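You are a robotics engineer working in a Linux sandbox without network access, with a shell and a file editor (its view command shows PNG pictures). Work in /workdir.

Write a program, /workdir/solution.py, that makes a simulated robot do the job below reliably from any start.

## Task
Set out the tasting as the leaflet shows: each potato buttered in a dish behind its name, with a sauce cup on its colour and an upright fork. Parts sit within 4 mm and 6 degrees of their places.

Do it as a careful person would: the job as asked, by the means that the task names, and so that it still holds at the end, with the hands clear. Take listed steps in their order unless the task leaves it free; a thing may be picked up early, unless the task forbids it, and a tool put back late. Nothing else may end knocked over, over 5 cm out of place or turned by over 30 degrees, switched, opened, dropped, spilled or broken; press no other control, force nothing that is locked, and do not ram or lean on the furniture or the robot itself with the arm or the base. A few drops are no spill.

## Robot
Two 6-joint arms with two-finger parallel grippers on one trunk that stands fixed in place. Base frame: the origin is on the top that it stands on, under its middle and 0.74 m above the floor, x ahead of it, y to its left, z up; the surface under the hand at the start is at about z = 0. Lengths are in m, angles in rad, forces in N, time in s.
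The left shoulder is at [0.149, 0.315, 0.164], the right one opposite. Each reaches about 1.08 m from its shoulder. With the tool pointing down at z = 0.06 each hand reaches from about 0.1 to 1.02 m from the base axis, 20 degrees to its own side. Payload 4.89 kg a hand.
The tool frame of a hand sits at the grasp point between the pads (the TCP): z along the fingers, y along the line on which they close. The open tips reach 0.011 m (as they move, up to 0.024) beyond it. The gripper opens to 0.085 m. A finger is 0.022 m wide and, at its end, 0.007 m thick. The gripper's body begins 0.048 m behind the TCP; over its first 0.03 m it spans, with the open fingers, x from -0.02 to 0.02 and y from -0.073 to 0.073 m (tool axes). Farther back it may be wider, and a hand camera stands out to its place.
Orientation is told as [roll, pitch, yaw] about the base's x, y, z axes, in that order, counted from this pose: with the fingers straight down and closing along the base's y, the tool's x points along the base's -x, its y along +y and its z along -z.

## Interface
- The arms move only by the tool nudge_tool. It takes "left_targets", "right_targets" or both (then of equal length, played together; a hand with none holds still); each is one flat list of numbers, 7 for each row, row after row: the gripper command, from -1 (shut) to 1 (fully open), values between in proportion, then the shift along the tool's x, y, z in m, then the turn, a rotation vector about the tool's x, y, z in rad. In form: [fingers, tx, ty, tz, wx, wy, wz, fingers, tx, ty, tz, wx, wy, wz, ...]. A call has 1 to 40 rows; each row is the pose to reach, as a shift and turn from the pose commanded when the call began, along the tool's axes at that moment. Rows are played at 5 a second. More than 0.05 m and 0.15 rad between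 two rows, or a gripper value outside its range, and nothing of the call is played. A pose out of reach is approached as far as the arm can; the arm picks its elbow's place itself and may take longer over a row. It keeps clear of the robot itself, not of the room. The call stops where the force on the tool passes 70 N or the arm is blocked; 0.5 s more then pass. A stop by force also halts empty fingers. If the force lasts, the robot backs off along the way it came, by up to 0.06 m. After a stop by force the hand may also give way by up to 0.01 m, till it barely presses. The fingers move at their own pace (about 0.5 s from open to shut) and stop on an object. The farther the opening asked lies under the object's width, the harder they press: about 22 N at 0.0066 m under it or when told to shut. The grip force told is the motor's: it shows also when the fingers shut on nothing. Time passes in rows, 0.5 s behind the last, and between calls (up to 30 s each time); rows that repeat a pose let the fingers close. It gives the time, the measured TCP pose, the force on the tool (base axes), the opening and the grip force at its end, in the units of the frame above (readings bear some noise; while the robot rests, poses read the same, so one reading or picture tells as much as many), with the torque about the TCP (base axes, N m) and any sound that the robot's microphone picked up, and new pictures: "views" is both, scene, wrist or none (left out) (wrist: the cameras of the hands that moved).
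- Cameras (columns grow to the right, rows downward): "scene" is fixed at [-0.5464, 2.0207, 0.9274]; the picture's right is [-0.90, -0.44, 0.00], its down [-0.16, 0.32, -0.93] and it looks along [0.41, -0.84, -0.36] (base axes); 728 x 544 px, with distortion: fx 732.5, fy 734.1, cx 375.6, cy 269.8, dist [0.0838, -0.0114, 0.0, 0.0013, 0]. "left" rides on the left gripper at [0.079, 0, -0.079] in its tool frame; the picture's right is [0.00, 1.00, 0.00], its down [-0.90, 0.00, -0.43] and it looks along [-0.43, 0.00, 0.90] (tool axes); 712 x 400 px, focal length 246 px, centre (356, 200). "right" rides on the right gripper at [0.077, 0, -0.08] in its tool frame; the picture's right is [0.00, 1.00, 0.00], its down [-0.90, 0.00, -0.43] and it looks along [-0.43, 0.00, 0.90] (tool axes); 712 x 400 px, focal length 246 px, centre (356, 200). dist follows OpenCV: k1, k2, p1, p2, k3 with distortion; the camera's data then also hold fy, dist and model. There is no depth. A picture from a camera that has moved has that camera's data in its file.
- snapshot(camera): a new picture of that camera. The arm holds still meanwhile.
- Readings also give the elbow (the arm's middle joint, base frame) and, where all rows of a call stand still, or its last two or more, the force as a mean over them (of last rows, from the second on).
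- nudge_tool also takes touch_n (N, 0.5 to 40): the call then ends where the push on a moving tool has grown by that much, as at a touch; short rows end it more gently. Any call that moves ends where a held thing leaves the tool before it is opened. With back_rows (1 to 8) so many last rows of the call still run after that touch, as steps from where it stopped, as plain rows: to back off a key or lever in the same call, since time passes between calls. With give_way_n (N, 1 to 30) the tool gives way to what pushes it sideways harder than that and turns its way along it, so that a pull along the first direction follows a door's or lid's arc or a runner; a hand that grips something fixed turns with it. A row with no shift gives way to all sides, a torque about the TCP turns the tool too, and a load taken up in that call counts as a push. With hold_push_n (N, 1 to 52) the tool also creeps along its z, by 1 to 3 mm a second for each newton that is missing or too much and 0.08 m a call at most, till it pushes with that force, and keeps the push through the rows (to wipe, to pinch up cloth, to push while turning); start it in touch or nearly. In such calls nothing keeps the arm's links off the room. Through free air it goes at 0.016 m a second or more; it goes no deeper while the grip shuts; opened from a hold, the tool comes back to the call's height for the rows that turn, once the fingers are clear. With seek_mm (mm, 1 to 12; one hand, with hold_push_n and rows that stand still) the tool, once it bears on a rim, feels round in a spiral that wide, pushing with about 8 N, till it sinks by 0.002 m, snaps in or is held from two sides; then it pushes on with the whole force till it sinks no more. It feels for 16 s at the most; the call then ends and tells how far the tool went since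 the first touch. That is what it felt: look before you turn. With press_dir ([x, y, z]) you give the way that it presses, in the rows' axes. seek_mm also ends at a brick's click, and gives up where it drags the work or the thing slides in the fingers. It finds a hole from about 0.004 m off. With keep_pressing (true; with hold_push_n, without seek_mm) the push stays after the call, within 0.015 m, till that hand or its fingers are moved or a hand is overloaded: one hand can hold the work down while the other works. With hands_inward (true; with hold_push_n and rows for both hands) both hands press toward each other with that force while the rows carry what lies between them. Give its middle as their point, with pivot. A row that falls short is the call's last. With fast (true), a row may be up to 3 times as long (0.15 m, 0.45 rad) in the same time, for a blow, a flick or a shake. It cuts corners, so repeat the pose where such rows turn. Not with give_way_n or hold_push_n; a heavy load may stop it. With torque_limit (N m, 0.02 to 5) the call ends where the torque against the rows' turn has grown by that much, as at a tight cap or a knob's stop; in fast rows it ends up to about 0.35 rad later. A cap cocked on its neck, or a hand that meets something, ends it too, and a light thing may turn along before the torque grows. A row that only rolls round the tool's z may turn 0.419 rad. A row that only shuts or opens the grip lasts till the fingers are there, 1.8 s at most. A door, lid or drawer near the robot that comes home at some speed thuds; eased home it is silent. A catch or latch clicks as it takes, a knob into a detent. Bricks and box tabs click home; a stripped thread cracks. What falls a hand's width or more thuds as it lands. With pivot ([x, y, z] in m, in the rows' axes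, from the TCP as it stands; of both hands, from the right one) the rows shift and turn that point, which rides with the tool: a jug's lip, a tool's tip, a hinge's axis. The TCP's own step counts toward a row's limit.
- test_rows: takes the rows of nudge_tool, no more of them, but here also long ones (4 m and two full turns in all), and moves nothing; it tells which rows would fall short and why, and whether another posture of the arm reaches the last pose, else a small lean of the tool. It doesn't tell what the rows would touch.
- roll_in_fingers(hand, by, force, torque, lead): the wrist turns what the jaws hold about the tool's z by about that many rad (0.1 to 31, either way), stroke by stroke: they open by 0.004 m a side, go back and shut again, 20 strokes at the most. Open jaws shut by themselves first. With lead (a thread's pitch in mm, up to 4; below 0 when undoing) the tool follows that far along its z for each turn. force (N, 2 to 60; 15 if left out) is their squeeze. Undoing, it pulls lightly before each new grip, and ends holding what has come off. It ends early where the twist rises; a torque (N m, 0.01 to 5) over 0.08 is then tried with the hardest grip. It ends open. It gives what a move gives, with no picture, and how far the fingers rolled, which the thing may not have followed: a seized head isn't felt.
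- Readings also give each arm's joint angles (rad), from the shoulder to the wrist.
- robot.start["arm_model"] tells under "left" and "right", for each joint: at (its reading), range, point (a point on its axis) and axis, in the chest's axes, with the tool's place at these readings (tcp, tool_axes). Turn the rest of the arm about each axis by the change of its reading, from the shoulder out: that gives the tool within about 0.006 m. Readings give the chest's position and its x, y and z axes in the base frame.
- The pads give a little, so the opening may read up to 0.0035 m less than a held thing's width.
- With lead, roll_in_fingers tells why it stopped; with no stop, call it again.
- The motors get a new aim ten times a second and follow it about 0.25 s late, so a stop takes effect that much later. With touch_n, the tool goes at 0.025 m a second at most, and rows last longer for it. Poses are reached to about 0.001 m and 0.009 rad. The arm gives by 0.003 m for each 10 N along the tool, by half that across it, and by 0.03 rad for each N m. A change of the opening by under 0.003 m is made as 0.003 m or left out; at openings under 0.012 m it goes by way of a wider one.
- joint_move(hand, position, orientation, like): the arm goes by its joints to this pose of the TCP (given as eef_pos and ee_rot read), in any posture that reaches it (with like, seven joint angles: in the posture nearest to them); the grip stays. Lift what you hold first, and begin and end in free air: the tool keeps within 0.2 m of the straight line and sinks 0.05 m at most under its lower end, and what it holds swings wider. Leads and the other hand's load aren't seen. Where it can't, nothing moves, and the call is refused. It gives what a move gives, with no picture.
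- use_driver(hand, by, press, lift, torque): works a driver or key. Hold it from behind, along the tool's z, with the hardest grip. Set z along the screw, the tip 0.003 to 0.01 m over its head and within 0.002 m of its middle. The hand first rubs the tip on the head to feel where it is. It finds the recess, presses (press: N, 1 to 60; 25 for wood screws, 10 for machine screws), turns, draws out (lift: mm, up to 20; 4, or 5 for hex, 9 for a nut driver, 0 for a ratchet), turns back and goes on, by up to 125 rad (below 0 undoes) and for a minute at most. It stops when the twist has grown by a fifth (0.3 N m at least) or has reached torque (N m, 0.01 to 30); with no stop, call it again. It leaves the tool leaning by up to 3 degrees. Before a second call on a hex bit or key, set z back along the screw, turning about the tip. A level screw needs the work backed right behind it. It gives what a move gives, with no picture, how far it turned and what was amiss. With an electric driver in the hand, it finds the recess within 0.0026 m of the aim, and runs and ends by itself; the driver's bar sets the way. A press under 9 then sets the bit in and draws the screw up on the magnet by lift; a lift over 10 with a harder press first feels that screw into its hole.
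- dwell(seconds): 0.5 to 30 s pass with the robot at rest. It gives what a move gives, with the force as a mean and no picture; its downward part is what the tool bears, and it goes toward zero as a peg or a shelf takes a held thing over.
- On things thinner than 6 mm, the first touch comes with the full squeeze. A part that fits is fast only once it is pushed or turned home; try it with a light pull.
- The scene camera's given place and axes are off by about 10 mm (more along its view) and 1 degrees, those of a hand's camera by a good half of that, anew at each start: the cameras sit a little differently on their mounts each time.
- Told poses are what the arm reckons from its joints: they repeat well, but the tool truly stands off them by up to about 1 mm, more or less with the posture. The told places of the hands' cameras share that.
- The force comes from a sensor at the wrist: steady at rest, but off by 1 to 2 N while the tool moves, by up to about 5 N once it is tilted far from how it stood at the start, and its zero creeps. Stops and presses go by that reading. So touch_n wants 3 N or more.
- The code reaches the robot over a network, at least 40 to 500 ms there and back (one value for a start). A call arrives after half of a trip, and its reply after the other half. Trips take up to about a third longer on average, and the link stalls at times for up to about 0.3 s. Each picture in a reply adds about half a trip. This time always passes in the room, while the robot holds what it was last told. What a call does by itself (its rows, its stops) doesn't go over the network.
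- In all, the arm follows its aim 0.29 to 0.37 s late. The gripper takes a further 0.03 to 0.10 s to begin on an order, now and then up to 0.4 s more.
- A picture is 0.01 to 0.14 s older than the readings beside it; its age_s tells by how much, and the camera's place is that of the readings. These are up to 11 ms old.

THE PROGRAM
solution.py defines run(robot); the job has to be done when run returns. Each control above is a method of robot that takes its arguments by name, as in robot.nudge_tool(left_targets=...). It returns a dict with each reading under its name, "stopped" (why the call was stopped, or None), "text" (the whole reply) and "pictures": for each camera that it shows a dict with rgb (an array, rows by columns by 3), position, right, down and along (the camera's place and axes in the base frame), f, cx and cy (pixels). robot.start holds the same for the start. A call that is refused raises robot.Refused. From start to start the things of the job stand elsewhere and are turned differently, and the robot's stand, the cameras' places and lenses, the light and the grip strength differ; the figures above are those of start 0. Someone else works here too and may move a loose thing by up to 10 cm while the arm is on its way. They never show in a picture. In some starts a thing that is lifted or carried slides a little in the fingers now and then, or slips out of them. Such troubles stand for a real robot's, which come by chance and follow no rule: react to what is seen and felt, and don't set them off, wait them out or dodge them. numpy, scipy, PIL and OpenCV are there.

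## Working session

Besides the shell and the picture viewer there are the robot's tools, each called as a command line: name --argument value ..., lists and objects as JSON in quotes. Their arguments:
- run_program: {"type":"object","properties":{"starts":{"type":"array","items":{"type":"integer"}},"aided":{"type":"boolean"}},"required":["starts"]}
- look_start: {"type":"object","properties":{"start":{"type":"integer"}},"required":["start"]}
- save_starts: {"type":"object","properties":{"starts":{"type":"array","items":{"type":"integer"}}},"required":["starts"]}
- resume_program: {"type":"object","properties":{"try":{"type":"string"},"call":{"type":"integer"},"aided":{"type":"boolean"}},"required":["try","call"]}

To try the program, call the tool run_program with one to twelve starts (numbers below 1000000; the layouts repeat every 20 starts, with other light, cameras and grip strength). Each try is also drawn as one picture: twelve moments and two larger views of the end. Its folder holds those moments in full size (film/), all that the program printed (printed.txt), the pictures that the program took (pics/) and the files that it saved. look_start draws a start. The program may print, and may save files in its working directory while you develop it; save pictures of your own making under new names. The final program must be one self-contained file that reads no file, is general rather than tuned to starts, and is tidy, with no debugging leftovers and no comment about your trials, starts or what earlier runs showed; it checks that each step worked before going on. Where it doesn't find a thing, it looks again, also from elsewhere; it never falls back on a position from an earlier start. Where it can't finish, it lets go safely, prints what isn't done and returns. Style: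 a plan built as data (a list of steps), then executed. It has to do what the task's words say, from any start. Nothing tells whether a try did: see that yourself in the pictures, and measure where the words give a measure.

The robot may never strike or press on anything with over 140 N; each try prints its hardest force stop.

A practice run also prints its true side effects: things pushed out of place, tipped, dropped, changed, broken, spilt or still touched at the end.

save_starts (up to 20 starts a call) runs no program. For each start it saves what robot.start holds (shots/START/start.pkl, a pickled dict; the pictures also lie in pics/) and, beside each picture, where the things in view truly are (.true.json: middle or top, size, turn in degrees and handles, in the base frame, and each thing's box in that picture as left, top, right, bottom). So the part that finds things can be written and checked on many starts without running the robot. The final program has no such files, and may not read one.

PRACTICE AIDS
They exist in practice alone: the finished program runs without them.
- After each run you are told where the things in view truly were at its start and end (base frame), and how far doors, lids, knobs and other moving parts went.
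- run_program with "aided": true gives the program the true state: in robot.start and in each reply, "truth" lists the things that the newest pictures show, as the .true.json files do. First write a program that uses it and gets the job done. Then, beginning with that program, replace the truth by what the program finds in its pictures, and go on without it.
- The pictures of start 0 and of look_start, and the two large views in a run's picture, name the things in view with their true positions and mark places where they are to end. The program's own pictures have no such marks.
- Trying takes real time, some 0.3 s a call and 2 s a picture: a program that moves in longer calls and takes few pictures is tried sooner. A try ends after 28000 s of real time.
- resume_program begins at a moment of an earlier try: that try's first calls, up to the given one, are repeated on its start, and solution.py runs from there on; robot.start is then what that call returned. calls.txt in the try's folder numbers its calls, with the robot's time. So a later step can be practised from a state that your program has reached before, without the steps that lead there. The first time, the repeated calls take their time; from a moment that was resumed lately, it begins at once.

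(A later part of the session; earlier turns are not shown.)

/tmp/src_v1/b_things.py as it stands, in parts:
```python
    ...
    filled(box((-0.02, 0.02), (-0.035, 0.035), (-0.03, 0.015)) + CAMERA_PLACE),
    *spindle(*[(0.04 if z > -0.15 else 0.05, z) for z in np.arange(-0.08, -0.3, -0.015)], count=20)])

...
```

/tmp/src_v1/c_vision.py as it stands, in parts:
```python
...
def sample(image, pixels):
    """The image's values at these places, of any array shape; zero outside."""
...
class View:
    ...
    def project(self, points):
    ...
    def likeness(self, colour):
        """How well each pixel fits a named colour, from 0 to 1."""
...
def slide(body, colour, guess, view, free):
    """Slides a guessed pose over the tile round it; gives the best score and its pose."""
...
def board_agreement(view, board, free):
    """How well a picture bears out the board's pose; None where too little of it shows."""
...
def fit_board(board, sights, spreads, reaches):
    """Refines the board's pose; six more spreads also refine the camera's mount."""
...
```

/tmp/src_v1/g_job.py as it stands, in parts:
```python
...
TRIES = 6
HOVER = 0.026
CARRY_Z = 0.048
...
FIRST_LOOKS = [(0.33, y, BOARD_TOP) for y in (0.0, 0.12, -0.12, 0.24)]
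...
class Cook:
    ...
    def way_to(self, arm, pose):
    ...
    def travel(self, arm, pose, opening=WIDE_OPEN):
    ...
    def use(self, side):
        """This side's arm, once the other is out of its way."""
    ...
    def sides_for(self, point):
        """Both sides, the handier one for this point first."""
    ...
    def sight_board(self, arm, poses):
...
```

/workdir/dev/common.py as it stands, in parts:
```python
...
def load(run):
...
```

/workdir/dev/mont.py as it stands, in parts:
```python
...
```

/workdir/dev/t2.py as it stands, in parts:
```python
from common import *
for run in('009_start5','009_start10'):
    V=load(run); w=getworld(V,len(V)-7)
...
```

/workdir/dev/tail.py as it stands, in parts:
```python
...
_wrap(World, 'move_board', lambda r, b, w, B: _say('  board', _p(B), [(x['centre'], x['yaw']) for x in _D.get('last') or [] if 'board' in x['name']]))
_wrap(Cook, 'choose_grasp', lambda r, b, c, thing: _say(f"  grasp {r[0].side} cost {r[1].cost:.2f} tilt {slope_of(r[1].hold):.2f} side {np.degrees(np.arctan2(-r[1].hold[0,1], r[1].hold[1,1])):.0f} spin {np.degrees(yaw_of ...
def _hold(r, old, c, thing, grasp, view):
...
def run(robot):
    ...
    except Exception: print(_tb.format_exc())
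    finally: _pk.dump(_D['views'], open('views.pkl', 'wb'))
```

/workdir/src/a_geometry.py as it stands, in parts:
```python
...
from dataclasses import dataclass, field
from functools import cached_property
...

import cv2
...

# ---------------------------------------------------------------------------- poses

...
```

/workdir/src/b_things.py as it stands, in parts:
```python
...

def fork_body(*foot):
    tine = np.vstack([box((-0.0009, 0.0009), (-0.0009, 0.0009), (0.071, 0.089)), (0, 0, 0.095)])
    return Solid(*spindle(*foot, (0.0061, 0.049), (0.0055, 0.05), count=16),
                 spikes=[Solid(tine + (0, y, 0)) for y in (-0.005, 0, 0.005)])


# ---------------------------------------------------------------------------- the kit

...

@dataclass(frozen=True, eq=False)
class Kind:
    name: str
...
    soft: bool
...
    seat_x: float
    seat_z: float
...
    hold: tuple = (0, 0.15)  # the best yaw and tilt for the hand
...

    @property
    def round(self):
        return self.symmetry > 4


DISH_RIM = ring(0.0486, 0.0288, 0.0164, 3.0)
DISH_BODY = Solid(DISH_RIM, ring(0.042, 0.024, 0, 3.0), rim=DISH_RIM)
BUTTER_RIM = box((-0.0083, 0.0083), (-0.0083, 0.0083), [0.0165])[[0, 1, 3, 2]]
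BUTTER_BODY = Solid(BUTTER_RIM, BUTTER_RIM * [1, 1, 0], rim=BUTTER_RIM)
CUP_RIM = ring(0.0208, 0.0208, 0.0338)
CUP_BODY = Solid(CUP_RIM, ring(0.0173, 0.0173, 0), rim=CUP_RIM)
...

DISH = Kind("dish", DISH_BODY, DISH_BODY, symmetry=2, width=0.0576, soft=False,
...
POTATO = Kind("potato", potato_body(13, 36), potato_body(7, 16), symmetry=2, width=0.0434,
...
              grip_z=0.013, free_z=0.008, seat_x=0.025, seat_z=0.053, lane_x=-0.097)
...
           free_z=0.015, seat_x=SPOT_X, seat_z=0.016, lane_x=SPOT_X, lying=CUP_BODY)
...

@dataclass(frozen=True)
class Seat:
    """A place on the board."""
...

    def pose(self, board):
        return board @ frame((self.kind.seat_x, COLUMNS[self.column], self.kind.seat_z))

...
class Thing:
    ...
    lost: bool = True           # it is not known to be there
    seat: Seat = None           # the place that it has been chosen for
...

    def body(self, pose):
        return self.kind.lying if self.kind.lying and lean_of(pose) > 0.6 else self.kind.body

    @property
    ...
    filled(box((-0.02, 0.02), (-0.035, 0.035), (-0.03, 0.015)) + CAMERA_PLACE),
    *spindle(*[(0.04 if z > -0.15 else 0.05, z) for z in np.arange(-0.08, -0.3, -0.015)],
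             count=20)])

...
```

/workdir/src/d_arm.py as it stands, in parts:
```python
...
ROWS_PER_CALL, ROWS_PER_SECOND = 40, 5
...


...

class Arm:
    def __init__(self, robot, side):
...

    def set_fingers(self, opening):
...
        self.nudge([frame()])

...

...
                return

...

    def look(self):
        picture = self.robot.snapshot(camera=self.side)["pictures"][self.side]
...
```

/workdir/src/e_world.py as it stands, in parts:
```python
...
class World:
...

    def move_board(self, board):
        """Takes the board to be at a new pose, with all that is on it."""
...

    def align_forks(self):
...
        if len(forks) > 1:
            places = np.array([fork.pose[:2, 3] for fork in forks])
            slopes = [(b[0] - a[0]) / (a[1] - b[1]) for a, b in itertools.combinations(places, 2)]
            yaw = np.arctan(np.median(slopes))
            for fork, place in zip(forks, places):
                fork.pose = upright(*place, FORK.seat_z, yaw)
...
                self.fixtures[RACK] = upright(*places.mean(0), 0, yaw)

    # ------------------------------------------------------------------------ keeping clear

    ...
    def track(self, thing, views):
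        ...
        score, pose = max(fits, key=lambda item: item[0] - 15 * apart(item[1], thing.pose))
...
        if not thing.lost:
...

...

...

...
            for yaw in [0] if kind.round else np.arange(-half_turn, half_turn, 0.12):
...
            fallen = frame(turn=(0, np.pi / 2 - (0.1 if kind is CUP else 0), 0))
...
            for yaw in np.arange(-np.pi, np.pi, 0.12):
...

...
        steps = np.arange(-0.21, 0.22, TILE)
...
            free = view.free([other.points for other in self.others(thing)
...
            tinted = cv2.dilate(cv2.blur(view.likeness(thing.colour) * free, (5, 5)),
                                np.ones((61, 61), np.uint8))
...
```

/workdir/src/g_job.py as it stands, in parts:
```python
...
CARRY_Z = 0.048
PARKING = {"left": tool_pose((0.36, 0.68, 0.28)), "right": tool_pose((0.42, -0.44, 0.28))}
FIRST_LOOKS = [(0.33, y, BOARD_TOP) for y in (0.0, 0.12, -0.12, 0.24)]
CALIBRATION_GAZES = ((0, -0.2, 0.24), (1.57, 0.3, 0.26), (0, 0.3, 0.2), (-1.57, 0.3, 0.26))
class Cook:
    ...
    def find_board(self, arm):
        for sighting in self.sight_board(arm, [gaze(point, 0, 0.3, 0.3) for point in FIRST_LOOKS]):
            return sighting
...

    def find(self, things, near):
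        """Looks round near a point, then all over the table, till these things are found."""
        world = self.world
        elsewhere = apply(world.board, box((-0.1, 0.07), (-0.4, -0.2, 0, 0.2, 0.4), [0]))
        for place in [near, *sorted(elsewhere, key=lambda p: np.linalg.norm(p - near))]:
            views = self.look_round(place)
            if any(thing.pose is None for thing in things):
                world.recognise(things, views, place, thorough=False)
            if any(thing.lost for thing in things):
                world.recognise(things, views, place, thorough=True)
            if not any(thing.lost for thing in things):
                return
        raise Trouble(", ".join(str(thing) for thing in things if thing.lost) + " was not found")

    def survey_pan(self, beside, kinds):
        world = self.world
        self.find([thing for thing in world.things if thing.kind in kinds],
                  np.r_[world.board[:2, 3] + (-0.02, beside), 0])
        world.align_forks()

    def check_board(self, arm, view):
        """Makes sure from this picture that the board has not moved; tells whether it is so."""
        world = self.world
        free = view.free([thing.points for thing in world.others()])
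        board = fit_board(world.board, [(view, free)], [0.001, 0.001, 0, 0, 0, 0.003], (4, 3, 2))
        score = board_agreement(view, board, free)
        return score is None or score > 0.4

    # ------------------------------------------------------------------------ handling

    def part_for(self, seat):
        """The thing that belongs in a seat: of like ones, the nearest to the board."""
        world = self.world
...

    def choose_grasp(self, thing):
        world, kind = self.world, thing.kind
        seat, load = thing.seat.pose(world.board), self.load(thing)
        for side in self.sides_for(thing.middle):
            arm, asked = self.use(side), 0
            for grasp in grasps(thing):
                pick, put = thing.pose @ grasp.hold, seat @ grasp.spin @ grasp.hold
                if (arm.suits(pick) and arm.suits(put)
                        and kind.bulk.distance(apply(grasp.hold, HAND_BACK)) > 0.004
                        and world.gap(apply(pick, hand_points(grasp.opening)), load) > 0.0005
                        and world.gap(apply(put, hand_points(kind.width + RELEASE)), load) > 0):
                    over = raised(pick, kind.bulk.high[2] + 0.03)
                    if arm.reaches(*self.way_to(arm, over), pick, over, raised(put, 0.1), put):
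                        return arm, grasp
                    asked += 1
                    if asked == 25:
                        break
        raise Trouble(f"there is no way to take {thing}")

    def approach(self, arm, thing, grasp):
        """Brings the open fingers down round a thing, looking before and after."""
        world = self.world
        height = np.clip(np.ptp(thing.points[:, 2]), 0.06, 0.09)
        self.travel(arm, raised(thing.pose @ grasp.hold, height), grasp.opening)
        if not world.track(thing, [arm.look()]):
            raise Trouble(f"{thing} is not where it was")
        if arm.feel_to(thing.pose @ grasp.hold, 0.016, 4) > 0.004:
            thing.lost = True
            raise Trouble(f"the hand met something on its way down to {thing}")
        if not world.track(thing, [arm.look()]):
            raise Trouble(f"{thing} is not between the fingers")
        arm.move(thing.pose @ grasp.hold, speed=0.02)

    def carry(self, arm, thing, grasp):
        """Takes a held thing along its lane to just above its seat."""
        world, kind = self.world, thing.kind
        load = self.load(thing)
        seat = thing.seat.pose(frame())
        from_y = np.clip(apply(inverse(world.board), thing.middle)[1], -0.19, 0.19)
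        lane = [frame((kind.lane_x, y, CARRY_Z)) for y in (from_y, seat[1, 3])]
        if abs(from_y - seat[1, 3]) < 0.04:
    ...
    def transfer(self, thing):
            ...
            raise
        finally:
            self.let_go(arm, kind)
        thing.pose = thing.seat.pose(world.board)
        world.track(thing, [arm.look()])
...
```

```bash
cd /workdir; cp -r src /tmp/src_v1; grep -n "fork_body" src/*; python - <<'E'
import re
def sub(f,a,b,new):
    s=open(f).read(); i=s.index(a); j=s.index(b,i) if b else len(s); open(f,'w').write(s[:i]+new+s[j:])
f='src/b_things.py'
sub(f,"def fork_body","# ------",'''def fork_body(*foot):
    tine = np.vstack([box((-0.0009, 0.0009), (-0.0009, 0.0009), (0.071, 0.089)), (0, 0, 0.095)])
    return Solid(*spindle(*foot, (0.0061, 0.049), (0.0055, 0.05), count=16),
                 spikes=[Solid(tine + (0, y, 0)) for y in (-0.005, 0, 0.005)])


''')
sub(f,"@dataclass(frozen=True, eq=False)\nclass Kind","@dataclass(frozen=True)\nclass Seat",'''@dataclass(frozen=True, eq=False)
class Kind:
    name: str
    body: Solid              # what shows of it while it stands
    bulk: Solid              # what the hand has to keep off
    symmetry: int            # so many turns about its axis look alike
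    width: float             # the opening at which the pads begin to touch its sides
    soft: bool
    grip_z: float            # where the pads take it
    free_z: float            # how low the fingertips may go beside it
    seat_x: float
    seat_z: float
    lane_x: float            # it is carried across the board along this line
    length: float = None     # like the width, where it can also be taken by its ends
    hold: tuple = (0, 0.15)  # the best yaw and tilt for the hand
    lying: Solid = None      # what shows of it when it has fallen over, if it can
    sure: float = 0.5        # the agreement at which pictures show it where it is expected

    @property
    def round(self):
        return self.symmetry > 4


DISH_RIM = ring(0.0486, 0.0288, 0.0164, 3.0)
DISH_BODY = Solid(DISH_RIM, ring(0.042, 0.024, 0, 3.0), rim=DISH_RIM)
BUTTER_RIM = box((-0.0083, 0.0083), (-0.0083, 0.0083), [0.0165])[[0, 1, 3, 2]]
BUTTER_BODY = Solid(BUTTER_RIM, BUTTER_RIM * [1, 1, 0], rim=BUTTER_RIM)
CUP_RIM = ring(0.0208, 0.0208, 0.0338)
CUP_BODY = Solid(CUP_RIM, ring(0.0173, 0.0173, 0), rim=CUP_RIM)
FORK_BULK = Solid(*spindle((0.0065, 0), (0.0065, 0.095), count=8))

DISH = Kind("dish", DISH_BODY, DISH_BODY, symmetry=2, width=0.0576, soft=False,
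            grip_z=0.0164, free_z=0.009, seat_x=0.025, seat_z=0.020, lane_x=0.025)
POTATO = Kind("potato", potato_body(13, 36), potato_body(7, 16), symmetry=2, width=0.0434,
              soft=True, grip_z=0.02, free_z=0.0138, seat_x=0.025, seat_z=0.0245, lane_x=-0.08,
              length=0.076)
BUTTER = Kind("butter cube", BUTTER_BODY, BUTTER_BODY, symmetry=4, width=0.0172, soft=True,
              grip_z=0.013, free_z=0.008, seat_x=0.025, seat_z=0.053, lane_x=-0.097)
CUP = Kind("sauce cup", CUP_BODY, CUP_BODY, symmetry=12, width=0.0411, soft=True, grip_z=0.03,
           free_z=0.015, seat_x=SPOT_X, seat_z=0.016, lane_x=SPOT_X, lying=CUP_BODY)
FORK = Kind("fork", fork_body((0.0062, 0.015)), FORK_BULK, symmetry=2, width=0.012, soft=False,
            grip_z=0.04, free_z=0.023, seat_x=HOLE_X, seat_z=0.008, lane_x=0.045,
            hold=(np.pi / 2, 0.75), lying=fork_body((0.0045, 0), (0.006, 0.002)), sure=0.34)


''')
s=open(f).read()
s=s.replace('''    *spindle(*[(0.04 if z > -0.15 else 0.05, z) for z in np.arange(-0.08, -0.3, -0.015)], count=20)])''','''    *spindle(*[(0.04 if z > -0.15 else 0.05, z) for z in np.arange(-0.08, -0.3, -0.015)],
             count=20)])''')
s=s.replace('''    seat: Seat = None           # the place that it has been chosen for
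''','''    seat: Seat = None           # the place that it has been chosen for
    blocked: list = field(default_factory=list)     # grasps on which the hand met something
''')
open(f,'w').write(s)

f='src/d_arm.py'
s=open(f).read()
s=s.replace("SMALLEST_GRIP_STEP = 0.0031\n","GENTLE_SQUEEZE = 2.1\n")
open(f,'w').write(s)
sub(f,"    def set_fingers","    def look",'''    def set_fingers(self, opening):
        self.asked = min(opening, WIDE_OPEN)
        self.nudge([frame()])

    def clamp(self, width):
        """Shuts the fingers on a rigid thing, from close by so that it is not struck."""
        self.set_fingers(width + 0.003)
        self.set_fingers(width - 0.006)

    def pinch(self, width):
        """Takes a soft thing with the jaws' shortest stroke, from just clear of it."""
        for clear in width + 0.0011 - 0.0003 * np.arange(10):
            if self.opening < clear + 0.003:
                self.set_fingers(clear + 0.0035)
            self.set_fingers(clear)
            before = self.opening
            for stroke in (0.0021, 0.0026):
                if self.opening > before - 0.0008 and self.squeeze < GENTLE_SQUEEZE / 2:
                    self.set_fingers(before - stroke)
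            if self.squeeze >= GENTLE_SQUEEZE:
                return

    def holds(self, width):
        return self.squeeze > 0.6 and abs(self.opening - width) < 0.005

''')

f='src/e_world.py'
sub(f,"    def align_forks","    # ------",'''    def align_forks(self):
        """The forks in the rack face across it, and mark its line."""
        forks = [thing for thing in self.others() if thing.kind is FORK
                 and lean_of(thing.pose) < 0.2 and not self.on_board(thing.middle)]
        if len(forks) > 1:
            places = np.array([fork.pose[:2, 3] for fork in forks])
            slopes = [(b[0] - a[0]) / (a[1] - b[1]) for a, b in itertools.combinations(places, 2)]
            yaw = np.arctan(np.median(slopes))
            for fork, place in zip(forks, places):
                fork.pose = upright(*place, FORK.seat_z, yaw)
            if len(forks) == len(COLUMNS):
                self.fixtures[RACK] = upright(*places.mean(0), 0, yaw)

''')
s=open(f).read()
s=s.replace("thing.lost = score < SURE or apart(pose, thing.pose) > 0.008","thing.lost = bool(score < thing.kind.sure or apart(pose, thing.pose) > 0.008)")
open(f,'w').write(s)
sub(f,"    def resting_poses",None,'''    def review(self, things, views):
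        """Checks those of these things whose places the pictures show; gives the missed ones."""
        return [thing for thing in things
                if self.in_plain_view(thing, views) and not self.track(thing, views)]

    def levels(self, thing, x, y):
        """The heights at which a thing may have come to rest near a place."""
        yield BOARD_TOP if self.on_board((x, y, 0)) else PAN_FLOOR
        if thing.pose is not None and thing.kind in (BUTTER, FORK):
            yield from {round(other.points[:, 2].max() - 0.005, 3) for other in self.others(thing)
                        if other.kind in (POTATO, CUP)
                        and np.linalg.norm(other.middle[:2] - (x, y)) < 0.045}

    def resting_poses(self, thing, x, y, z):
        """How a thing may rest at a place; one that has not been seen yet stands as laid out."""
        kind, disturbed = thing.kind, thing.pose is not None
        if kind is not FORK:
            half_turn = np.pi / kind.symmetry if disturbed else 0.31
            for yaw in [0] if kind.round else np.arange(-half_turn, half_turn, 0.12):
                yield upright(x, y, z, yaw)
        elif z <= BOARD_TOP:
            holder = self.board if z == BOARD_TOP else self.fixtures.get(RACK, self.board)
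            yield upright(x, y, FORK.seat_z, yaw_of(holder))
        if disturbed and kind.lying:
            fallen = frame(turn=(0, np.pi / 2 - (0.1 if kind is CUP else 0), 0))
            along = apply(fallen, kind.lying.middle)[0]
            lowest = apply(fallen, kind.lying.points)[:, 2].min()
            for yaw in np.arange(-np.pi, np.pi, 0.12):
                yield upright(x, y, z, yaw) @ shifted(fallen, (-along, 0, -lowest))

    def guesses(self, thing, view, place):
        """For each tile round a place, the pose there that fits this picture best."""
        steps = np.arange(-0.21, 0.22, TILE)
        tiles = np.array([(x, y, z) for x, y in itertools.product(place[0] + steps, place[1] + steps)
                          for z in self.levels(thing, x, y)])
        for z in np.unique(tiles[:, 2]):
            top = z + min(thing.kind.bulk.high[2], thing.kind.width)
            free = view.free([other.points for other in self.others(thing)
                              if other.points[:, 2].max() > 0.4 * z + 0.6 * top])
            tinted = cv2.dilate(cv2.blur(view.likeness(thing.colour) * free, (5, 5)),
                                np.ones((61, 61), np.uint8))
            level = tiles[tiles[:, 2] == z]
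            for tile in level[sample(tinted, view.project(level + (0, 0, 0.02))) > 0.6]:
                yield max((slide(thing.body(guess), thing.colour, guess, view, free)
                           for guess in self.resting_poses(thing, *tile)), key=itemgetter(0))

    def settled(self, thing, guess, views):
        """A guess fitted to all the pictures: level, unless they show it leaning."""
        sights = self.sights(thing, apply(guess, thing.kind.bulk.middle), views)
        if thing.pose is None:
            return self.refined(thing, guess, sights, [0.004, 0.004, 0.0005, 0, 0, 0.1])
        if thing.kind is FORK and lean_of(guess) < 0.6:
            return self.refined(thing, guess, sights, [0.004, 0.004, 0, 0, 0, 0])
        level = self.refined(thing, guess, sights, [0.004, 0.004, 0.003, 0, 0, 0.1])
        leaning = self.refined(thing, level[1], sights, [0.004, 0.004, 0.003, 0.1, 0.1, 0.1])
        tipped = lean_of(inverse(level[1]) @ leaning[1]) > 0.07 and leaning[0] > level[0] + 0.03
        score, pose = leaning if tipped else level
        return score - 0.1 * (lean_of(guess) > 0.6), pose

    def candidates(self, thing, views, place):
        """Poses within reach of a place at which the pictures show such a thing, with scores."""
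        guesses = sorted((guess for view in views for guess in self.guesses(thing, view, place)),
                         key=itemgetter(0), reverse=True)
        return [self.settled(thing, pose, views) for score, pose in guesses[:24] if score > 0.3]

    def has_room(self, kind, pose):
        """Whether nothing known is where the upper core of such a thing would be."""
        core = apply(pose, kind.bulk.middle + (kind.bulk.points - kind.bulk.middle) * 0.6)
        core[:, 2] = np.maximum(core[:, 2], core[:, 2].mean() + 0.002)
        return all(other.kind.bulk.distance(apply(inverse(other.pose), [*core, core.mean(0)])) > 0
                   for other in self.others() if (other.kind, kind) != (DISH, BUTTER))

    def recognise(self, wanted, views, place):
        """Checks the known things in these pictures, and looks for the wanted and missed ones."""
        wanted = [*wanted, *self.review(self.others(), views)]
        alike = {(thing.kind, thing.colour): thing for thing in wanted if thing.lost}
        offers = [(score, pose, sort) for sort, thing in alike.items()
                  for score, pose in self.candidates(thing, views, place) if score > SURE]
        offers.sort(key=lambda offer: -offer[0] + 0.2 * (offer[2] == (CUP, "white")))
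        for _, pose, (kind, colour) in offers:
            missing = [thing for thing in wanted
                       if thing.lost and (thing.kind, thing.colour) == (kind, colour)]
            if missing and self.has_room(kind, pose):
                thing = min(missing, key=lambda t: 0 if t.pose is None else apart(t.pose, pose))
                thing.pose = turned_near(pose, 0, kind.symmetry) if lean_of(pose) < 0.6 else pose
                thing.lost = False


''')
s=open('src/a_geometry.py').read().replace("from functools import cached_property\n","from functools import cached_property\nfrom operator import itemgetter\n"); open('src/a_geometry.py','w').write(s)
E
head -3 src/f_grasps.py; tail -3 src/e_world.py; head -3 src/g_job.py
```

```text
src/b_things.py:13:def fork_body(*foot):
src/b_things.py:86:FORK = Kind("fork", fork_body((0.0062, 0.015)), Solid(*spindle((0.007, 0), (0.007, 0.094), count=8)),
src/b_things.py:89:            lying=fork_body((0.0045, 0), (0.006, 0.002)))
# ---------------------------------------------------------------------------- grasps

TILTS = np.arange(-0.45, 1.4, 0.15)
                thing.lost = False


# ---------------------------------------------------------------------------- the work

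TRIES = 6
```

```bash
cd /workdir/dev; grep -B1 "  hold" ../runs/009_start5/out.txt | grep -v "^--" | paste - - | cut -c1-150; cat > t1.py <<'E'
from common import *
import re
run='009_start5'; V=load(run)
L=open(f'../runs/{run}/out.txt').read()
ns=[int(x) for x in re.findall(r'view (\d+)\n  hold',L)][4:8]
ims=[]
for n,c in zip(ns,NAMES):
    v=getview(run,V,n); w=getworld(V,n); t=[t for t in w.things if t.colour==c][0]
    p=w.refined(t,t.pose,[(v,v.free())],[0.003, 0.0005, 0.003, 0.005, 0.1, 0.01], v.tool)[1]
    ims.append(draw(v,[(apply(q,t.kind.body.edges(v,q,80)[0]),col) for q,col in((t.pose,(0,255,0)),(p,(255,0,255)))],v.free(),(t.middle,130),z=2,gain=1.2))
mont(ims,'/tmp/a.png',4,.75)
E
python t1.py
```

```text
  view 18	  hold unmoved 0.82 [0.98, 0.98, 0.88] slid [-0.5  0.1 -0. ] [-0.   0.5 -0. ] | err [-0.5  0.6  0.5] 0.5 tilt 1
  view 22	  hold unmoved 0.50 [0.95, 0.92, 0.69] slid [-1.1  0.1  0.6] [0.2 0.7 0.8] | err [-0.4  0.4  0.9] 0.2 tilt 1
  view 26	  hold unmoved 0.82 [0.98, 0.9, 0.81] slid [-0.4  0.3  0.5] [ 0.   0.4 -0. ] | err [-5.3 84.9 24.7] 0.3 tilt 0
  view 30	  hold unmoved 0.88 [0.98, 0.91, 0.75] slid [ 0. -0.  0.] [ 0. -0.  0.] | err [-0.4 -0.2  0.6] 0.3 tilt 0
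  view 42	  hold unmoved 0.66 [0.86, 0.87, 0.59] slid [ 2.3 -0.2 -2.9] [ 0.  -4.4  0.2] | err [-0.2  0.4 -3. ] -0.0 tilt 2
  view 46	  hold unmoved 0.74 [0.91, 0.91, 0.67] slid [ 2.1 -0.1 -2.6] [-0.  -4.2 -0.1] | err [-0.2 -0.1 -2.2] 0.5 tilt 1
  view 50	  hold unmoved 0.46 [0.79, 0.65, 0.65] slid [ 3.7 -0.6 -1.7] [-0.  -8.1 -0.3] | err [-0.9 -0.2 -1.9] 3.0 tilt 0
  view 54	  hold unmoved 0.58 [0.76, 0.76, 0.58] slid [ 2.3 -0.3 -3.3] [ 0.  -4.4  0.2] 
  view 58	  hold unmoved 0.68 [0.82, 0.81, 0.35] slid [ 0.  0. -0.] [ 0. -0. -0.] | err [-1.1  0.6  0.4] -0.3 tilt 0
  view 62	  hold unmoved 0.81 [0.83, 0.82, 0.37] slid [-0.  0.  0.] [-0.  0. -0.] | err [-0.4  0.4 -0.8] -0.1 tilt 1
  view 66	  hold unmoved 0.63 [0.79, 0.79, 0.35] slid [0.5 0.  0.4] [ 0.  -1.6  0.1] | err [-0.7  0.2  0.1] -0.5 tilt 1
  view 70	  hold unmoved 0.12 [0.77, 0.35, 0.3] slid [ 1. -0.  1.] [-0.  -1.2  0.1] | err [  3.  -84.2  25.6] 0.4 tilt 0
  view 74	  hold unmoved 0.69 [0.91, 0.73, 0.73] slid [-0.1  0.2  1.1] [-0.  -0.3 -0. ] 
  view 78	  hold unmoved 0.75 [0.92, 0.9, 0.77] slid [1.4 0.2 0.3] [-0.  -2.7 -0. ] | err [ 1.  -0.2  1. ] 1.5 tilt 0
  view 82	  hold unmoved 0.75 [0.89, 0.84, 0.65] slid [0. 0. 0.] [0. 0. 0.] | err [ 0.1  0.4 -0.1] -1.0 tilt 1
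  view 86	  hold unmoved 0.41 [0.84, 0.78, 0.69] slid [-0.5  0.2 -0.4] [-0. -1.  0.] | err [-0.7  0.6  0.4] -0.3 tilt 0
```

View /tmp/a.png

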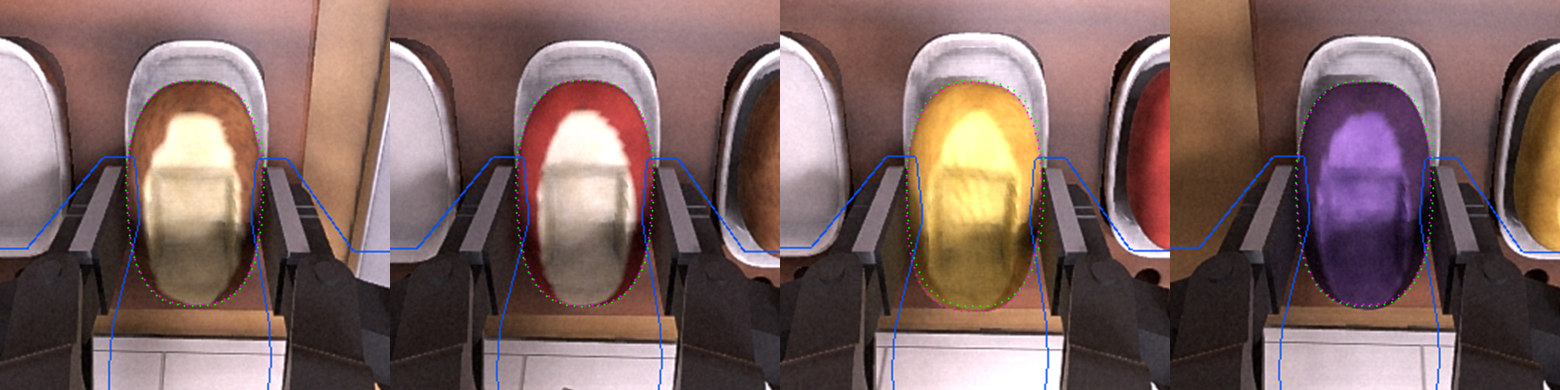

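```bash
cd /workdir; python - <<'E'
f='src/b_things.py'; s=open(f).read()
s=s.replace('''    length: float = None     # like the width, where it can also be taken by its ends
''','''    other_pinch: tuple = ()  # place and width for the pads where its sides are blocked
''')
s=s.replace('''seat_z=0.020, lane_x=0.025)''','''seat_z=0.020, lane_x=0.025,
            other_pinch=(frame((0, 0.0273, 0.015), (-0.28, 0, 0)), 0.003))''')
s=s.replace('''              length=0.076)''','''              other_pinch=(upright(0, 0, 0.02, np.pi / 2), 0.076))''')
s=s.replace('''FORK_BULK = ''','''# The gold potato's outline lies a little askew to its cut.
GOLD_BODY = Solid(apply(upright(0, 0, 0, 0.033), potato_body(13, 36).points))
FORK_BULK = ''')
s=s.replace('''        return self.kind.lying if self.kind.lying and lean_of(pose) > 0.6 else self.kind.body
''','''        if self.kind.lying and lean_of(pose) > 0.6:
            return self.kind.lying
        return GOLD_BODY if self.colour == "gold" else self.kind.body
''')
s=s.replace('''    def pose(self, board):
''','''    @property
    def support(self):
        """The seat that has to be filled first, if any."""
        under = {POTATO: DISH, BUTTER: POTATO}.get(self.kind)
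        return under and Seat(under, self.column)

    def pose(self, board):
''')
open(f,'w').write(s)
f='src/e_world.py'; s=open(f).read()
s=s.replace('''    def move_board(''','''    def filled(self, seat):
        return any(thing.seat == seat and self.seated(thing) for thing in self.things)

    def move_board(''')
s=s.replace('''        """Checks the known things in these pictures, and looks for the wanted and missed ones."""
        wanted = [*wanted, *self.review(self.others(), views)]
''','''        """Checks the known things, and looks for the wanted ones and all that were lost here."""
        self.review(self.others(), views)
        wanted = wanted + [thing for thing in self.things if thing.pose is not None
                           and np.linalg.norm(thing.middle - place) < 0.25]
''')
open(f,'w').write(s)
E
cat > src/f_grasps.py <<'E'
# ---------------------------------------------------------------------------- grasps

TILTS = np.arange(-0.45, 1.4, 0.15)
RELEASE = 0.006
# How much wider than the thing the fingers open, how far they keep off others, and the cost.
LEEWAYS = ((0.016, 0.004, 0.0), (0.009, 0.002, 0.2), (0.005, 0.001, 0.6), (0.004, -0.001, 3.0))


@dataclass
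class Grasp:
    cost: float
    hold: np.ndarray    # the tool in the thing's frame
    spin: np.ndarray    # the thing in its seat's frame, once it is put down
    width: float
    opening: float      # of the fingers on their way down
    margin: float       # that they keep from other things

    def resembles(self, other):
        return (self.opening == other.opening and abs(self.hold[:3, 1] @ other.hold[:3, 1]) > 0.8
                and apart(self.hold, other.hold) < 0.02)


def slope_of(tool):
    """The hand's tilt about its closing line."""
    return np.arctan2(tool[2, 0], -tool[2, 2])


def bite(room, tilt):
    """How far the pads may reach past their contact, with so much room under it."""
    return min(0.019, (room - PAD_HALF_WIDTH * abs(np.sin(tilt))) / max(np.cos(tilt), 0.1))


def pinches(kind):
    """Where the pads may close on a thing of this kind, with the width there and a cost."""
    places = [(frame((0, 0, kind.grip_z)), kind.width, 0.0)]
    if kind.other_pinch:
        places.append((*kind.other_pinch, 1.0))
    sides = 24 if kind is FORK else kind.symmetry
    for (place, width, cost), side in itertools.product(places, range(sides)):
        yield upright(0, 0, 0, side * 2 * np.pi / sides) @ place, width, cost


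def grasps(thing):
    """The ways to take a thing so that it can be put into its seat, the best first."""
    kind = thing.kind
    best_yaw, best_tilt = kind.hold
    found = []
    for (place, width, pinch_cost), tilt in itertools.product(pinches(kind), TILTS):
        hold = place @ tool_pose((0, 0, 0), 0, tilt)
        tool = thing.pose @ hold
        if abs(tool[2, 1]) > 0.5 or not -0.5 < slope_of(tool) < 1.4:
            continue
        room = tool[2, 3] - thing.points[:, 2].min() - 0.002
        depth = min(bite(place[2, 3] - kind.free_z, tilt), bite(room, slope_of(tool)))
        hold = hold @ frame((0, 0, depth - tip_length(width)))
        heading = np.arctan2(-tool[0, 1], tool[1, 1])
        for spin in np.arange(kind.symmetry) * 2 * np.pi / kind.symmetry:
            cost = (pinch_cost + abs(tilt - best_tilt) + 3 * abs(abs(tool[2, 1]) - abs(hold[2, 1]))
                    + 0.4 * abs(wrapped(yaw_of(place) + spin - best_yaw))
                    + 0.3 * abs(wrapped(heading - best_yaw)) + 200 * max(0.0, 0.002 - depth))
            found += [Grasp(cost + extra, hold, upright(0, 0, 0, spin), width,
                            min(width + slack, WIDE_OPEN), margin)
                      for slack, margin, extra in LEEWAYS]
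    return sorted(found, key=lambda grasp: grasp.cost + sum(map(grasp.resembles, thing.blocked)))


E
python - <<'E'
def sub(f,a,b,new):
    s=open(f).read(); i=s.index(a); j=s.index(b,i) if b else len(s); open(f,'w').write(s[:i]+new+s[j:])
f='/workdir/src/d_arm.py'
sub(f,"class Arm:","class Arm:",'''class Hopeless(Trouble):
    """Another try would not help."""


''')
f='/workdir/src/g_job.py'
sub(f,"    def find(self","    # ------",'''    def find(self, things, near):
        """Looks round near a point, then all over the table, till these things are found."""
        world = self.world
        elsewhere = apply(world.board, box((-0.1, 0.07), (-0.4, -0.2, 0, 0.2, 0.4), [0]))
        for place in [near, *sorted(elsewhere, key=lambda p: np.linalg.norm(p - near))]:
            world.recognise(things, self.look_round(place), place)
            world.align_forks()
            if not any(thing.lost for thing in things):
                return
        raise Hopeless("not found: " + ", ".join(str(thing) for thing in things if thing.lost))

    def survey_pan(self, beside, kinds):
        world = self.world
        self.find([thing for thing in world.things if thing.kind in kinds],
                  np.r_[world.board[:2, 3] + (-0.02, beside), 0])

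    def board_has_moved(self, arm, view):
        """Where this picture does not show the board in its place, finds the board anew."""
        world = self.world
        free = view.free([thing.points for thing in world.others()])
        board = fit_board(world.board, [(view, free)], [0.0005, 0.0005, 0, 0, 0, 0.002], (3, 2))
        score = board_agreement(view, board, free)
        if score is None or score > 0.4:
            return False
        for view, board in self.sight_board(arm, FIRST_LOOKS):
            world.move_board(fit_board(upright(*board[:2, 3], 0, yaw_of(board)),
                                       [(view, view.free())], [0.005, 0.005, 0, 0, 0, 0.02],
                                       (5, 4, 3, 2)))
            break
        return True

''')
s=open(f).read()
s=s.replace("FIRST_LOOKS = [(0.33, y, BOARD_TOP) for y in (0.0, 0.12, -0.12, 0.24)]","FIRST_LOOKS = [gaze((0.33, y, BOARD_TOP), 0, 0.3, 0.3) for y in (0.0, 0.12, -0.12, 0.24)]")
s=s.replace("[gaze(point, 0, 0.3, 0.3) for point in FIRST_LOOKS]","FIRST_LOOKS")
open(f,'w').write(s)
sub(f,"    def choose_grasp",None,'''    def choose_grasp(self, thing):
        world, kind = self.world, thing.kind
        seat, load = thing.seat.pose(world.board), self.load(thing)

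        def fits(grasp, pick, put):
            wide, released = grasp.opening + 2 * grasp.margin, grasp.width + RELEASE
            return (kind.bulk.distance(apply(grasp.hold, HAND_BACK)) > 0.004
                    and world.gap(apply(pick, hand_points(wide)), load) > 0
                    and world.gap(apply(put, hand_points(released)), load) > 0)

        for side in self.sides_for(thing.middle):
            arm = self.arms[side]
            options = ((grasp, thing.pose @ grasp.hold, seat @ grasp.spin @ grasp.hold)
                       for grasp in grasps(thing))
            options = (option for option in options
                       if all(map(arm.suits, option[1:])) and fits(*option))
            for grasp, pick, put in itertools.islice(options, 40):
                self.use(side)
                over = raised(pick, kind.bulk.high[2] + 0.03)
                if arm.reaches(*self.way_to(arm, over), pick, over, raised(put, 0.1), put):
                    return arm, grasp
        raise Trouble(f"there is no way to take {thing}")

    def approach(self, arm, thing, grasp, neighbours):
        """Brings the open fingers down round a thing, looking before and after."""
        world = self.world
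        height = np.clip(np.ptp(thing.points[:, 2]), 0.06, 0.09)
        self.travel(arm, raised(thing.pose @ grasp.hold, height), grasp.opening)
        view = arm.look()
        if not world.track(thing, [view]):
            raise Trouble(f"{thing} is not where it was")
        if world.review(neighbours, [view]):
            raise Trouble(f"something near {thing} is not where it was")
        if arm.feel_to(thing.pose @ grasp.hold, 0.016, 4) > 0.004:
            thing.blocked.append(grasp)
            raise Trouble(f"the hand met something on its way down to {thing}")
        if not world.track(thing, [arm.look()]):
            raise Trouble(f"{thing} is not between the fingers")
        arm.move(thing.pose @ grasp.hold, speed=0.02)

    def carry(self, arm, thing, grasp, load):
        """Takes a held thing along its lane to just above its seat."""
        world, kind = self.world, thing.kind
        seat = thing.seat.pose(frame())
        from_y = np.clip(apply(inverse(world.board), thing.middle)[1], -0.19, 0.19)
        lane = [frame((kind.lane_x, y, CARRY_Z)) for y in (from_y, seat[1, 3])]
        if abs(from_y - seat[1, 3]) < 0.04:
            lane = []
        stations = [raised(arm.tool, max(CARRY_Z - thing.points[:, 2].min(), 0.02))]
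        stations += [world.board @ pose @ grasp.spin @ grasp.hold
                     for pose in (*lane, raised(seat, HOVER))]
        points = np.vstack([hand_points(grasp.width), apply(inverse(grasp.hold), kind.bulk.points)])
        arrived = arm.advance(*world.route(stations, points, load), speed=0.12)
        motion = arm.tool @ inverse(thing.pose @ grasp.hold)
        for carried in load:
            carried.pose = motion @ carried.pose
        if not arm.holds(grasp.width):
            raise Trouble(f"{thing} slipped out of the fingers")
        return arrived

    def check_hold(self, thing, grasp, view):
        """Notes how a thing has slid in the fingers, if it has."""
        world, sights = self.world, [(view, view.free())]
        slides = np.array([0.003, 0.0005, 0.003, 0.005, 0.1, 0.01])
        unmoved, _ = world.refined(thing, thing.pose, sights, slides / 20, view.tool)
        fits = [world.refined(thing, raised(thing.pose, -sunk), sights, slides, view.tool)
                for sunk in (0, 0.004, 0.008)]
        score, pose = max(fits, key=itemgetter(0))
        if score > max(unmoved + 0.2, SURE):
            thing.pose, grasp.hold = pose, inverse(pose) @ view.tool

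    def bring(self, arm, thing, grasp):
        """Carries a thing till it is seen right above its seat."""
        load = self.load(thing)
        for _ in range(3):
            if self.carry(arm, thing, grasp, load):
                view = arm.look()
                self.check_hold(thing, grasp, view)
                if not self.board_has_moved(arm, view):
                    return
        if not self.carry(arm, thing, grasp, load):
            arm.feel_to(raised(arm.tool, -thing.points[:, 2].min()), 0.01, 3)
            raise Trouble(f"{thing} could not be carried over and was put down")

    def lower(self, arm, thing, grasp):
        """Lets a held thing down into its seat; a fork feels about for its hole."""
        put = raised(thing.seat.pose(self.world.board) @ grasp.spin @ grasp.hold, 0.0004)
        if thing.kind is not FORK:
            arm.move(raised(put, 0.014), speed=0.04)
            arm.feel_to(put, 0.005, 3)
            return
        for offset in HOLE_SEARCH:
            arm.move(raised(arm.tool, 0.005), raised(shifted(put, offset), 0.024), speed=0.04)
            if arm.feel_to(shifted(put, offset), 0.005, 8) < 0.012 or not arm.holds(grasp.width):
                return

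    def let_go(self, arm, thing, grasp):
        if arm.opening < grasp.width + RELEASE / 2:
            arm.set_fingers(grasp.width + RELEASE)
        arm.move(raised(arm.tool, np.clip(thing.kind.bulk.high[2], 0.06, 0.09)), speed=0.08)

    def transfer(self, thing, neighbours):
        """One try at taking a thing from where it is to its seat."""
        world = self.world
        arm, grasp = self.choose_grasp(thing)
        try:
            self.approach(arm, thing, grasp, neighbours)
            (arm.pinch if thing.kind.soft else arm.clamp)(grasp.width)
            if not arm.holds(grasp.width):
                raise Trouble(f"the fingers got no hold of {thing}")
            self.bring(arm, thing, grasp)
            self.lower(arm, thing, grasp)
        finally:
            self.let_go(arm, thing, grasp)
        for carried in self.load(thing):
            carried.pose = (carried.seat or thing.seat).pose(world.board)
        if not (world.track(thing, [arm.look()]) and world.seated(thing)):
            raise Trouble(f"{thing} is not seen in its place")

    def set_out(self, seat):
        world = self.world
        if seat.support and not world.filled(seat.support):
            raise Hopeless(f"{seat.support} is missing")
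        thing = self.part_for(seat)
        neighbours = []
        if thing.lost:
            self.find([thing], world.board[:3, 3] if thing.pose is None else thing.middle)
        else:
            neighbours = [other for other in world.others(thing)
                          if other.seat is None and apart(other.pose, thing.pose) < 0.15]
        try:
            if not world.seated(thing):
                self.transfer(thing, neighbours)
        except Trouble:
            thing.lost = True
            raise

    def inspect(self):
        """Looks the whole board over, so that what is out of place is known."""
        world = self.world
        for x in (-0.02, 0.08):
            place = apply(world.board, (x, 0, 0))
            world.recognise([], self.look_round(place), place)


''')
s=open(f).read()
s=s.replace("PARKING = {","HOLE_SEARCH = [(0, 0, 0), *ring(0.0017, 0.0017, 0, count=6), *ring(0.0034, 0.0034, 0, count=10)]\nPARKING = {")
open(f,'w').write(s)
E
cat > src/h_plan.py <<'E'
# ---------------------------------------------------------------------------- the plan


@dataclass(frozen=True)
class Step:
    title: str
    action: object
    arguments: tuple = ()
    vital: bool = False     # nothing more can be set out without it


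# The leaflet's order. Each row is filled so that little is carried over what is in place.
LEFTWARD, RIGHTWARD = (3, 2, 1, 0), (0, 1, 2, 3)
ROWS = ((DISH, LEFTWARD), (POTATO, RIGHTWARD), (BUTTER, RIGHTWARD), (CUP, LEFTWARD),
        (FORK, LEFTWARD))
SEATS = [Seat(kind, column) for kind, columns in ROWS for column in columns]

PLAN = [
    Step("calibrating the right camera", Cook.calibrate_camera, ("right",), vital=True),
    Step("surveying the right pan", Cook.survey_pan, (-0.37, (POTATO, BUTTER, FORK))),
    Step("calibrating the left camera", Cook.calibrate_camera, ("left",), vital=True),
    Step("surveying the left pan", Cook.survey_pan, (0.35, (DISH, CUP))),
    *[Step(f"setting out {seat}", Cook.set_out, (seat,)) for seat in SEATS],
    Step("checking the board", Cook.inspect),
    *[Step(f"putting right {seat}", Cook.set_out, (seat,)) for seat in SEATS],
]
ENDING = Step("clearing the hands", Cook.clear_hands)


def perform(cook, step):
    """Tries a step till it works; tells whether it did."""
    for _ in range(TRIES):
        try:
            step.action(cook, *step.arguments)
            return True
        except Trouble as trouble:
            print(f"{step.title}: {trouble}")
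            if isinstance(trouble, Hopeless):
                break
    return False


def run(robot):
    cook = Cook(robot, SEATS)
    for step in PLAN:
        if not perform(cook, step) and step.vital:
            break
    undone = [str(seat) for seat in SEATS if not cook.world.filled(seat)]
    if not perform(cook, ENDING):
        undone.append(ENDING.title)
    print("Not done: " + "; ".join(undone) if undone else "The tasting is set out.")
E
python - <<'E'
s=open('/workdir/dev/tail.py').read()
s=s.replace("""    finally: _pk.dump(_D['views'], open('views.pkl', 'wb'))""","""    finally:
        _pk.dump(_D['views'], open('views.pkl', 'wb')); w = _D['cook'].world
        _say('FINAL', *[f"{t.kind.name[0]}{t.seat.column}:{w.misplacement(t)[0]*1000:.1f}/{np.degrees(w.misplacement(t)[1]):.1f}{'?' if t.lost else ''}" for t in w.things if t.seat and t.pose is not None])""")
s=s.replace("""open {r[1].opening:.4f}""","""w {r[1].width:.4f} open {r[1].opening:.4f}""")
open('/workdir/dev/tail.py','w').write(s)
E
./build.sh dev; cd dev; cat > t3.py <<'E'
from common import *
run='009_start5'; V=load(run)
def show(w,ts): 
    for t in ts: print('  ',t,t.lost,None if t.pose is None else (t.pose[:3,3]*1e3,round(np.degrees(yaw_of(t.pose)),1),round(np.degrees(lean_of(t.pose)),1)))
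w=World(SEATS); w.move_board(V[20]['board']); vs=[getview(run,V,n) for n in(5,6,7)]
ts=[t for t in w.things if t.kind in(POTATO,BUTTER,FORK)]; t0=time.time()
w.recognise(ts,vs,np.r_[w.board[:2,3]+(-.02,-.37),0]); w.align_forks(); print(time.time()-t0); show(w,ts)
for ns,pick in(((37,38,39),lambda w:[t for t in w.things if t.colour=='russet']),((90,91,92),lambda w:[t for t in w.things if t.lost])):
    w=getworld(V,ns[0]); ts=pick(w); t0=time.time(); w.recognise(ts,[getview(run,V,n) for n in ns],ts[0].middle); print(time.time()-t0); show(w,ts)
    t0=time.time(); g=grasps(ts[0]); print(len(g),time.time()-t0)
E
python t3.py
```

```text
1479 solution.py
8.325294017791748
   the russet potato False (array([ 436.97, -292.8 ,    3.96]), np.float64(1.1), np.float64(0.0))
   the red potato False (array([ 324.91, -287.26,    4.13]), np.float64(-6.0), np.float64(0.0))
   the gold potato False (array([ 432.85, -374.64,    3.91]), np.float64(-1.0), np.float64(0.0))
   the purple potato False (array([ 320.29, -369.18,    3.27]), np.float64(-6.9), np.float64(0.0))
   the yellow butter cube False (array([ 391.98, -453.48,    4.18]), np.float64(-1.5), np.float64(0.0))
   the yellow butter cube False (array([ 280.1 , -448.25,    3.83]), np.float64(0.0), np.float64(0.0))
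   the yellow butter cube False (array([ 336.13, -450.85,    4.01]), np.float64(-6.3), np.float64(0.0))
   the yellow butter cube False (array([ 448.25, -456.67,    3.86]), np.float64(1.7), np.float64(0.0))
   the brown fork False (array([ 225.26, -276.62,    8.  ]), np.float64(-2.6), np.float64(0.0))
   the brown fork False (array([ 223.12, -320.38,    8.  ]), np.float64(-2.6), np.float64(0.0))
   the brown fork False (array([ 221.13, -364.33,    8.  ]), np.float64(-2.6), np.float64(0.0))
   the brown fork False (array([ 219.14, -408.28,    8.  ]), np.float64(-2.6), np.float64(0.0))
12.336863994598389
   the russet potato False (array([ 409.01, -315.69,    3.71]), np.float64(1.5), np.float64(0.0))
416 0.005244255065917969
37.42625164985657
   the brown fork True (array([ 224.79, -275.22,    8.  ]), np.float64(-2.5), np.float64(0.0))
2496 0.03237628936767578
```

```bash
cd /workdir; python - <<'E'
def sub(f,a,b,new):
    s=open(f).read(); i=s.index(a); j=s.index(b,i) if b else len(s); open(f,'w').write(s[:i]+new+s[j:])
f='src/e_world.py'
sub(f,"    def resting_poses","    def settled",'''    def standing_poses(self, thing, x, y, z):
        """How a thing may stand at a place; one not yet seen lies roughly along its pan."""
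        kind = thing.kind
        if kind is FORK:
            holder = self.board if z > PAN_FLOOR else self.fixtures.get(RACK, self.board)
            return [upright(x, y, FORK.seat_z, yaw_of(holder))]
        half_turn = 0.31 if thing.pose is None else np.pi / kind.symmetry
        yaws = [0] if kind.round else np.arange(-half_turn, half_turn, 0.12)
        return [upright(x, y, z, yaw) for yaw in yaws]

    @staticmethod
    def fallen_poses(thing, x, y, z):
        body = thing.kind.lying
        fallen = frame(turn=(0, np.pi / 2 - (0.1 if thing.kind is CUP else 0), 0))
        along, lowest = apply(fallen, body.middle)[0], apply(fallen, body.points)[:, 2].min()
        return [upright(x, y, z, yaw) @ shifted(fallen, (-along, 0, -lowest))
                for yaw in np.arange(-np.pi, np.pi, 0.12)]

    def guesses(self, thing, view, place, poses):
        """For each tile round a place, that of the poses there which fits this picture best."""
        steps = np.arange(-0.21, 0.22, TILE)
        tiles = np.array([(x, y, z) for x, y, _ in box(place[0] + steps, place[1] + steps, [0])
                          for z in self.levels(thing, x, y)])
        for z in np.unique(tiles[:, 2]):
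            waist = z + 0.6 * min(thing.kind.bulk.high[2], thing.kind.width)
            free = view.free([other.points for other in self.others(thing)
                              if other.points[:, 2].max() > waist])
            tinted = cv2.dilate(cv2.blur(view.likeness(thing.colour) * free, (5, 5)),
                                np.ones((61, 61), np.uint8))
            level = tiles[tiles[:, 2] == z]
            for tile in level[sample(tinted, view.project(level + (0, 0, 0.02))) > 0.6]:
                yield max((slide(thing.body(guess), thing.colour, guess, view, free)
                           for guess in poses(thing, *tile)), key=itemgetter(0))

''')
sub(f,"    def candidates","    def has_room",'''    def candidates(self, thing, views, place, poses):
        """Poses within reach of a place at which the pictures show such a thing, with scores."""
        guesses = [guess for view in views for guess in self.guesses(thing, view, place, poses)]
        guesses.sort(key=itemgetter(0), reverse=True)
        return [self.settled(thing, pose, views) for score, pose in guesses[:24] if score > 0.3]

''')
s=open(f).read()
s=s.replace('''        score, pose = leaning if tipped else level
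        return score - 0.1 * (lean_of(guess) > 0.6), pose
''','''        return leaning if tipped else level
''');open(f,'w').write(s)
sub(f,"    def recognise",None,'''    def claim(self, wanted, offers):
        """Gives the offered poses, the surest first, to the lost things of their sorts."""
        offers.sort(key=lambda offer: -offer[0] + 0.2 * (offer[2] == (CUP, "white")))
        for score, pose, (kind, colour) in offers:
            missing = [thing for thing in wanted
                       if thing.lost and (thing.kind, thing.colour) == (kind, colour)]
            stands = lean_of(pose) < 0.6
            needed = min(kind.sure + 0.1, SURE) if stands else SURE + 0.1
            if missing and score > needed and self.has_room(kind, pose):
                thing = min(missing, key=lambda t: 0 if t.pose is None else apart(t.pose, pose))
                thing.pose = turned_near(pose, 0, kind.symmetry) if stands else pose
                thing.lost = False

    def recognise(self, wanted, views, place):
        """Checks the known things, and looks for the wanted ones and all that were lost here."""
        self.review(self.others(), views)
        wanted = wanted + [thing for thing in self.things if thing.pose is not None
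                           and np.linalg.norm(thing.middle - place) < 0.25]
        may_lie = [thing for thing in wanted if thing.kind.lying and thing.pose is not None]
        for things, poses in ((wanted, self.standing_poses), (may_lie, self.fallen_poses)):
            alike = {(thing.kind, thing.colour): thing for thing in things if thing.lost}
            self.claim(things, [(*offer, sort) for sort, thing in alike.items()
                                for offer in self.candidates(thing, views, place, poses)])


''')
E
cd dev; cat >> common.py <<'E'
def verbose():
    f=World.candidates
    def g(w,thing,*a):
        r=f(w,thing,*a); print('  cand',thing,*dict.fromkeys(f"{s:.2f}@{p[0,3]*100:.0f},{p[1,3]*100:.0f}" for s, p in sorted(r, key=lambda i: -i[0])[:14] if s > .3)); return r
    World.candidates=g
E
sed -i 's/^run=/verbose();run=/; s/; show(w,ts)$//' t3.py; python t3.py
```

```text
  cand the russet potato 0.93@44,-29 0.72@44,-30 0.35@38,-14 0.32@29,-15 0.32@38,-14 0.31@29,-15 0.31@28,-16 0.31@20,-30 0.30@28,-15
  cand the red potato 0.97@32,-29 0.70@32,-29 0.66@32,-29 0.65@32,-29 0.58@32,-29
  cand the gold potato 0.93@43,-37
  cand the purple potato 0.93@32,-37
  cand the yellow butter cube 0.90@39,-45 0.90@28,-45 0.89@34,-45 0.79@45,-46 0.78@45,-46 0.57@39,-46 0.32@41,-38 0.32@42,-29
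  cand the brown fork 0.80@23,-28 0.79@23,-28 0.72@22,-32 0.71@22,-36 0.71@22,-41
8.759770631790161
  cand the russet potato 0.94@41,-32 0.53@57,-14 0.48@58,-14 0.39@30,-21 0.39@28,-21 0.36@30,-21 0.33@45,-10 0.33@58,-10 0.31@30,-14 0.30@30,-21
12.702585697174072
416 0.005457162857055664
  cand the brown fork 0.73@23,-28 0.30@24,-28
2.043827772140503
2496 0.030405521392822266
```

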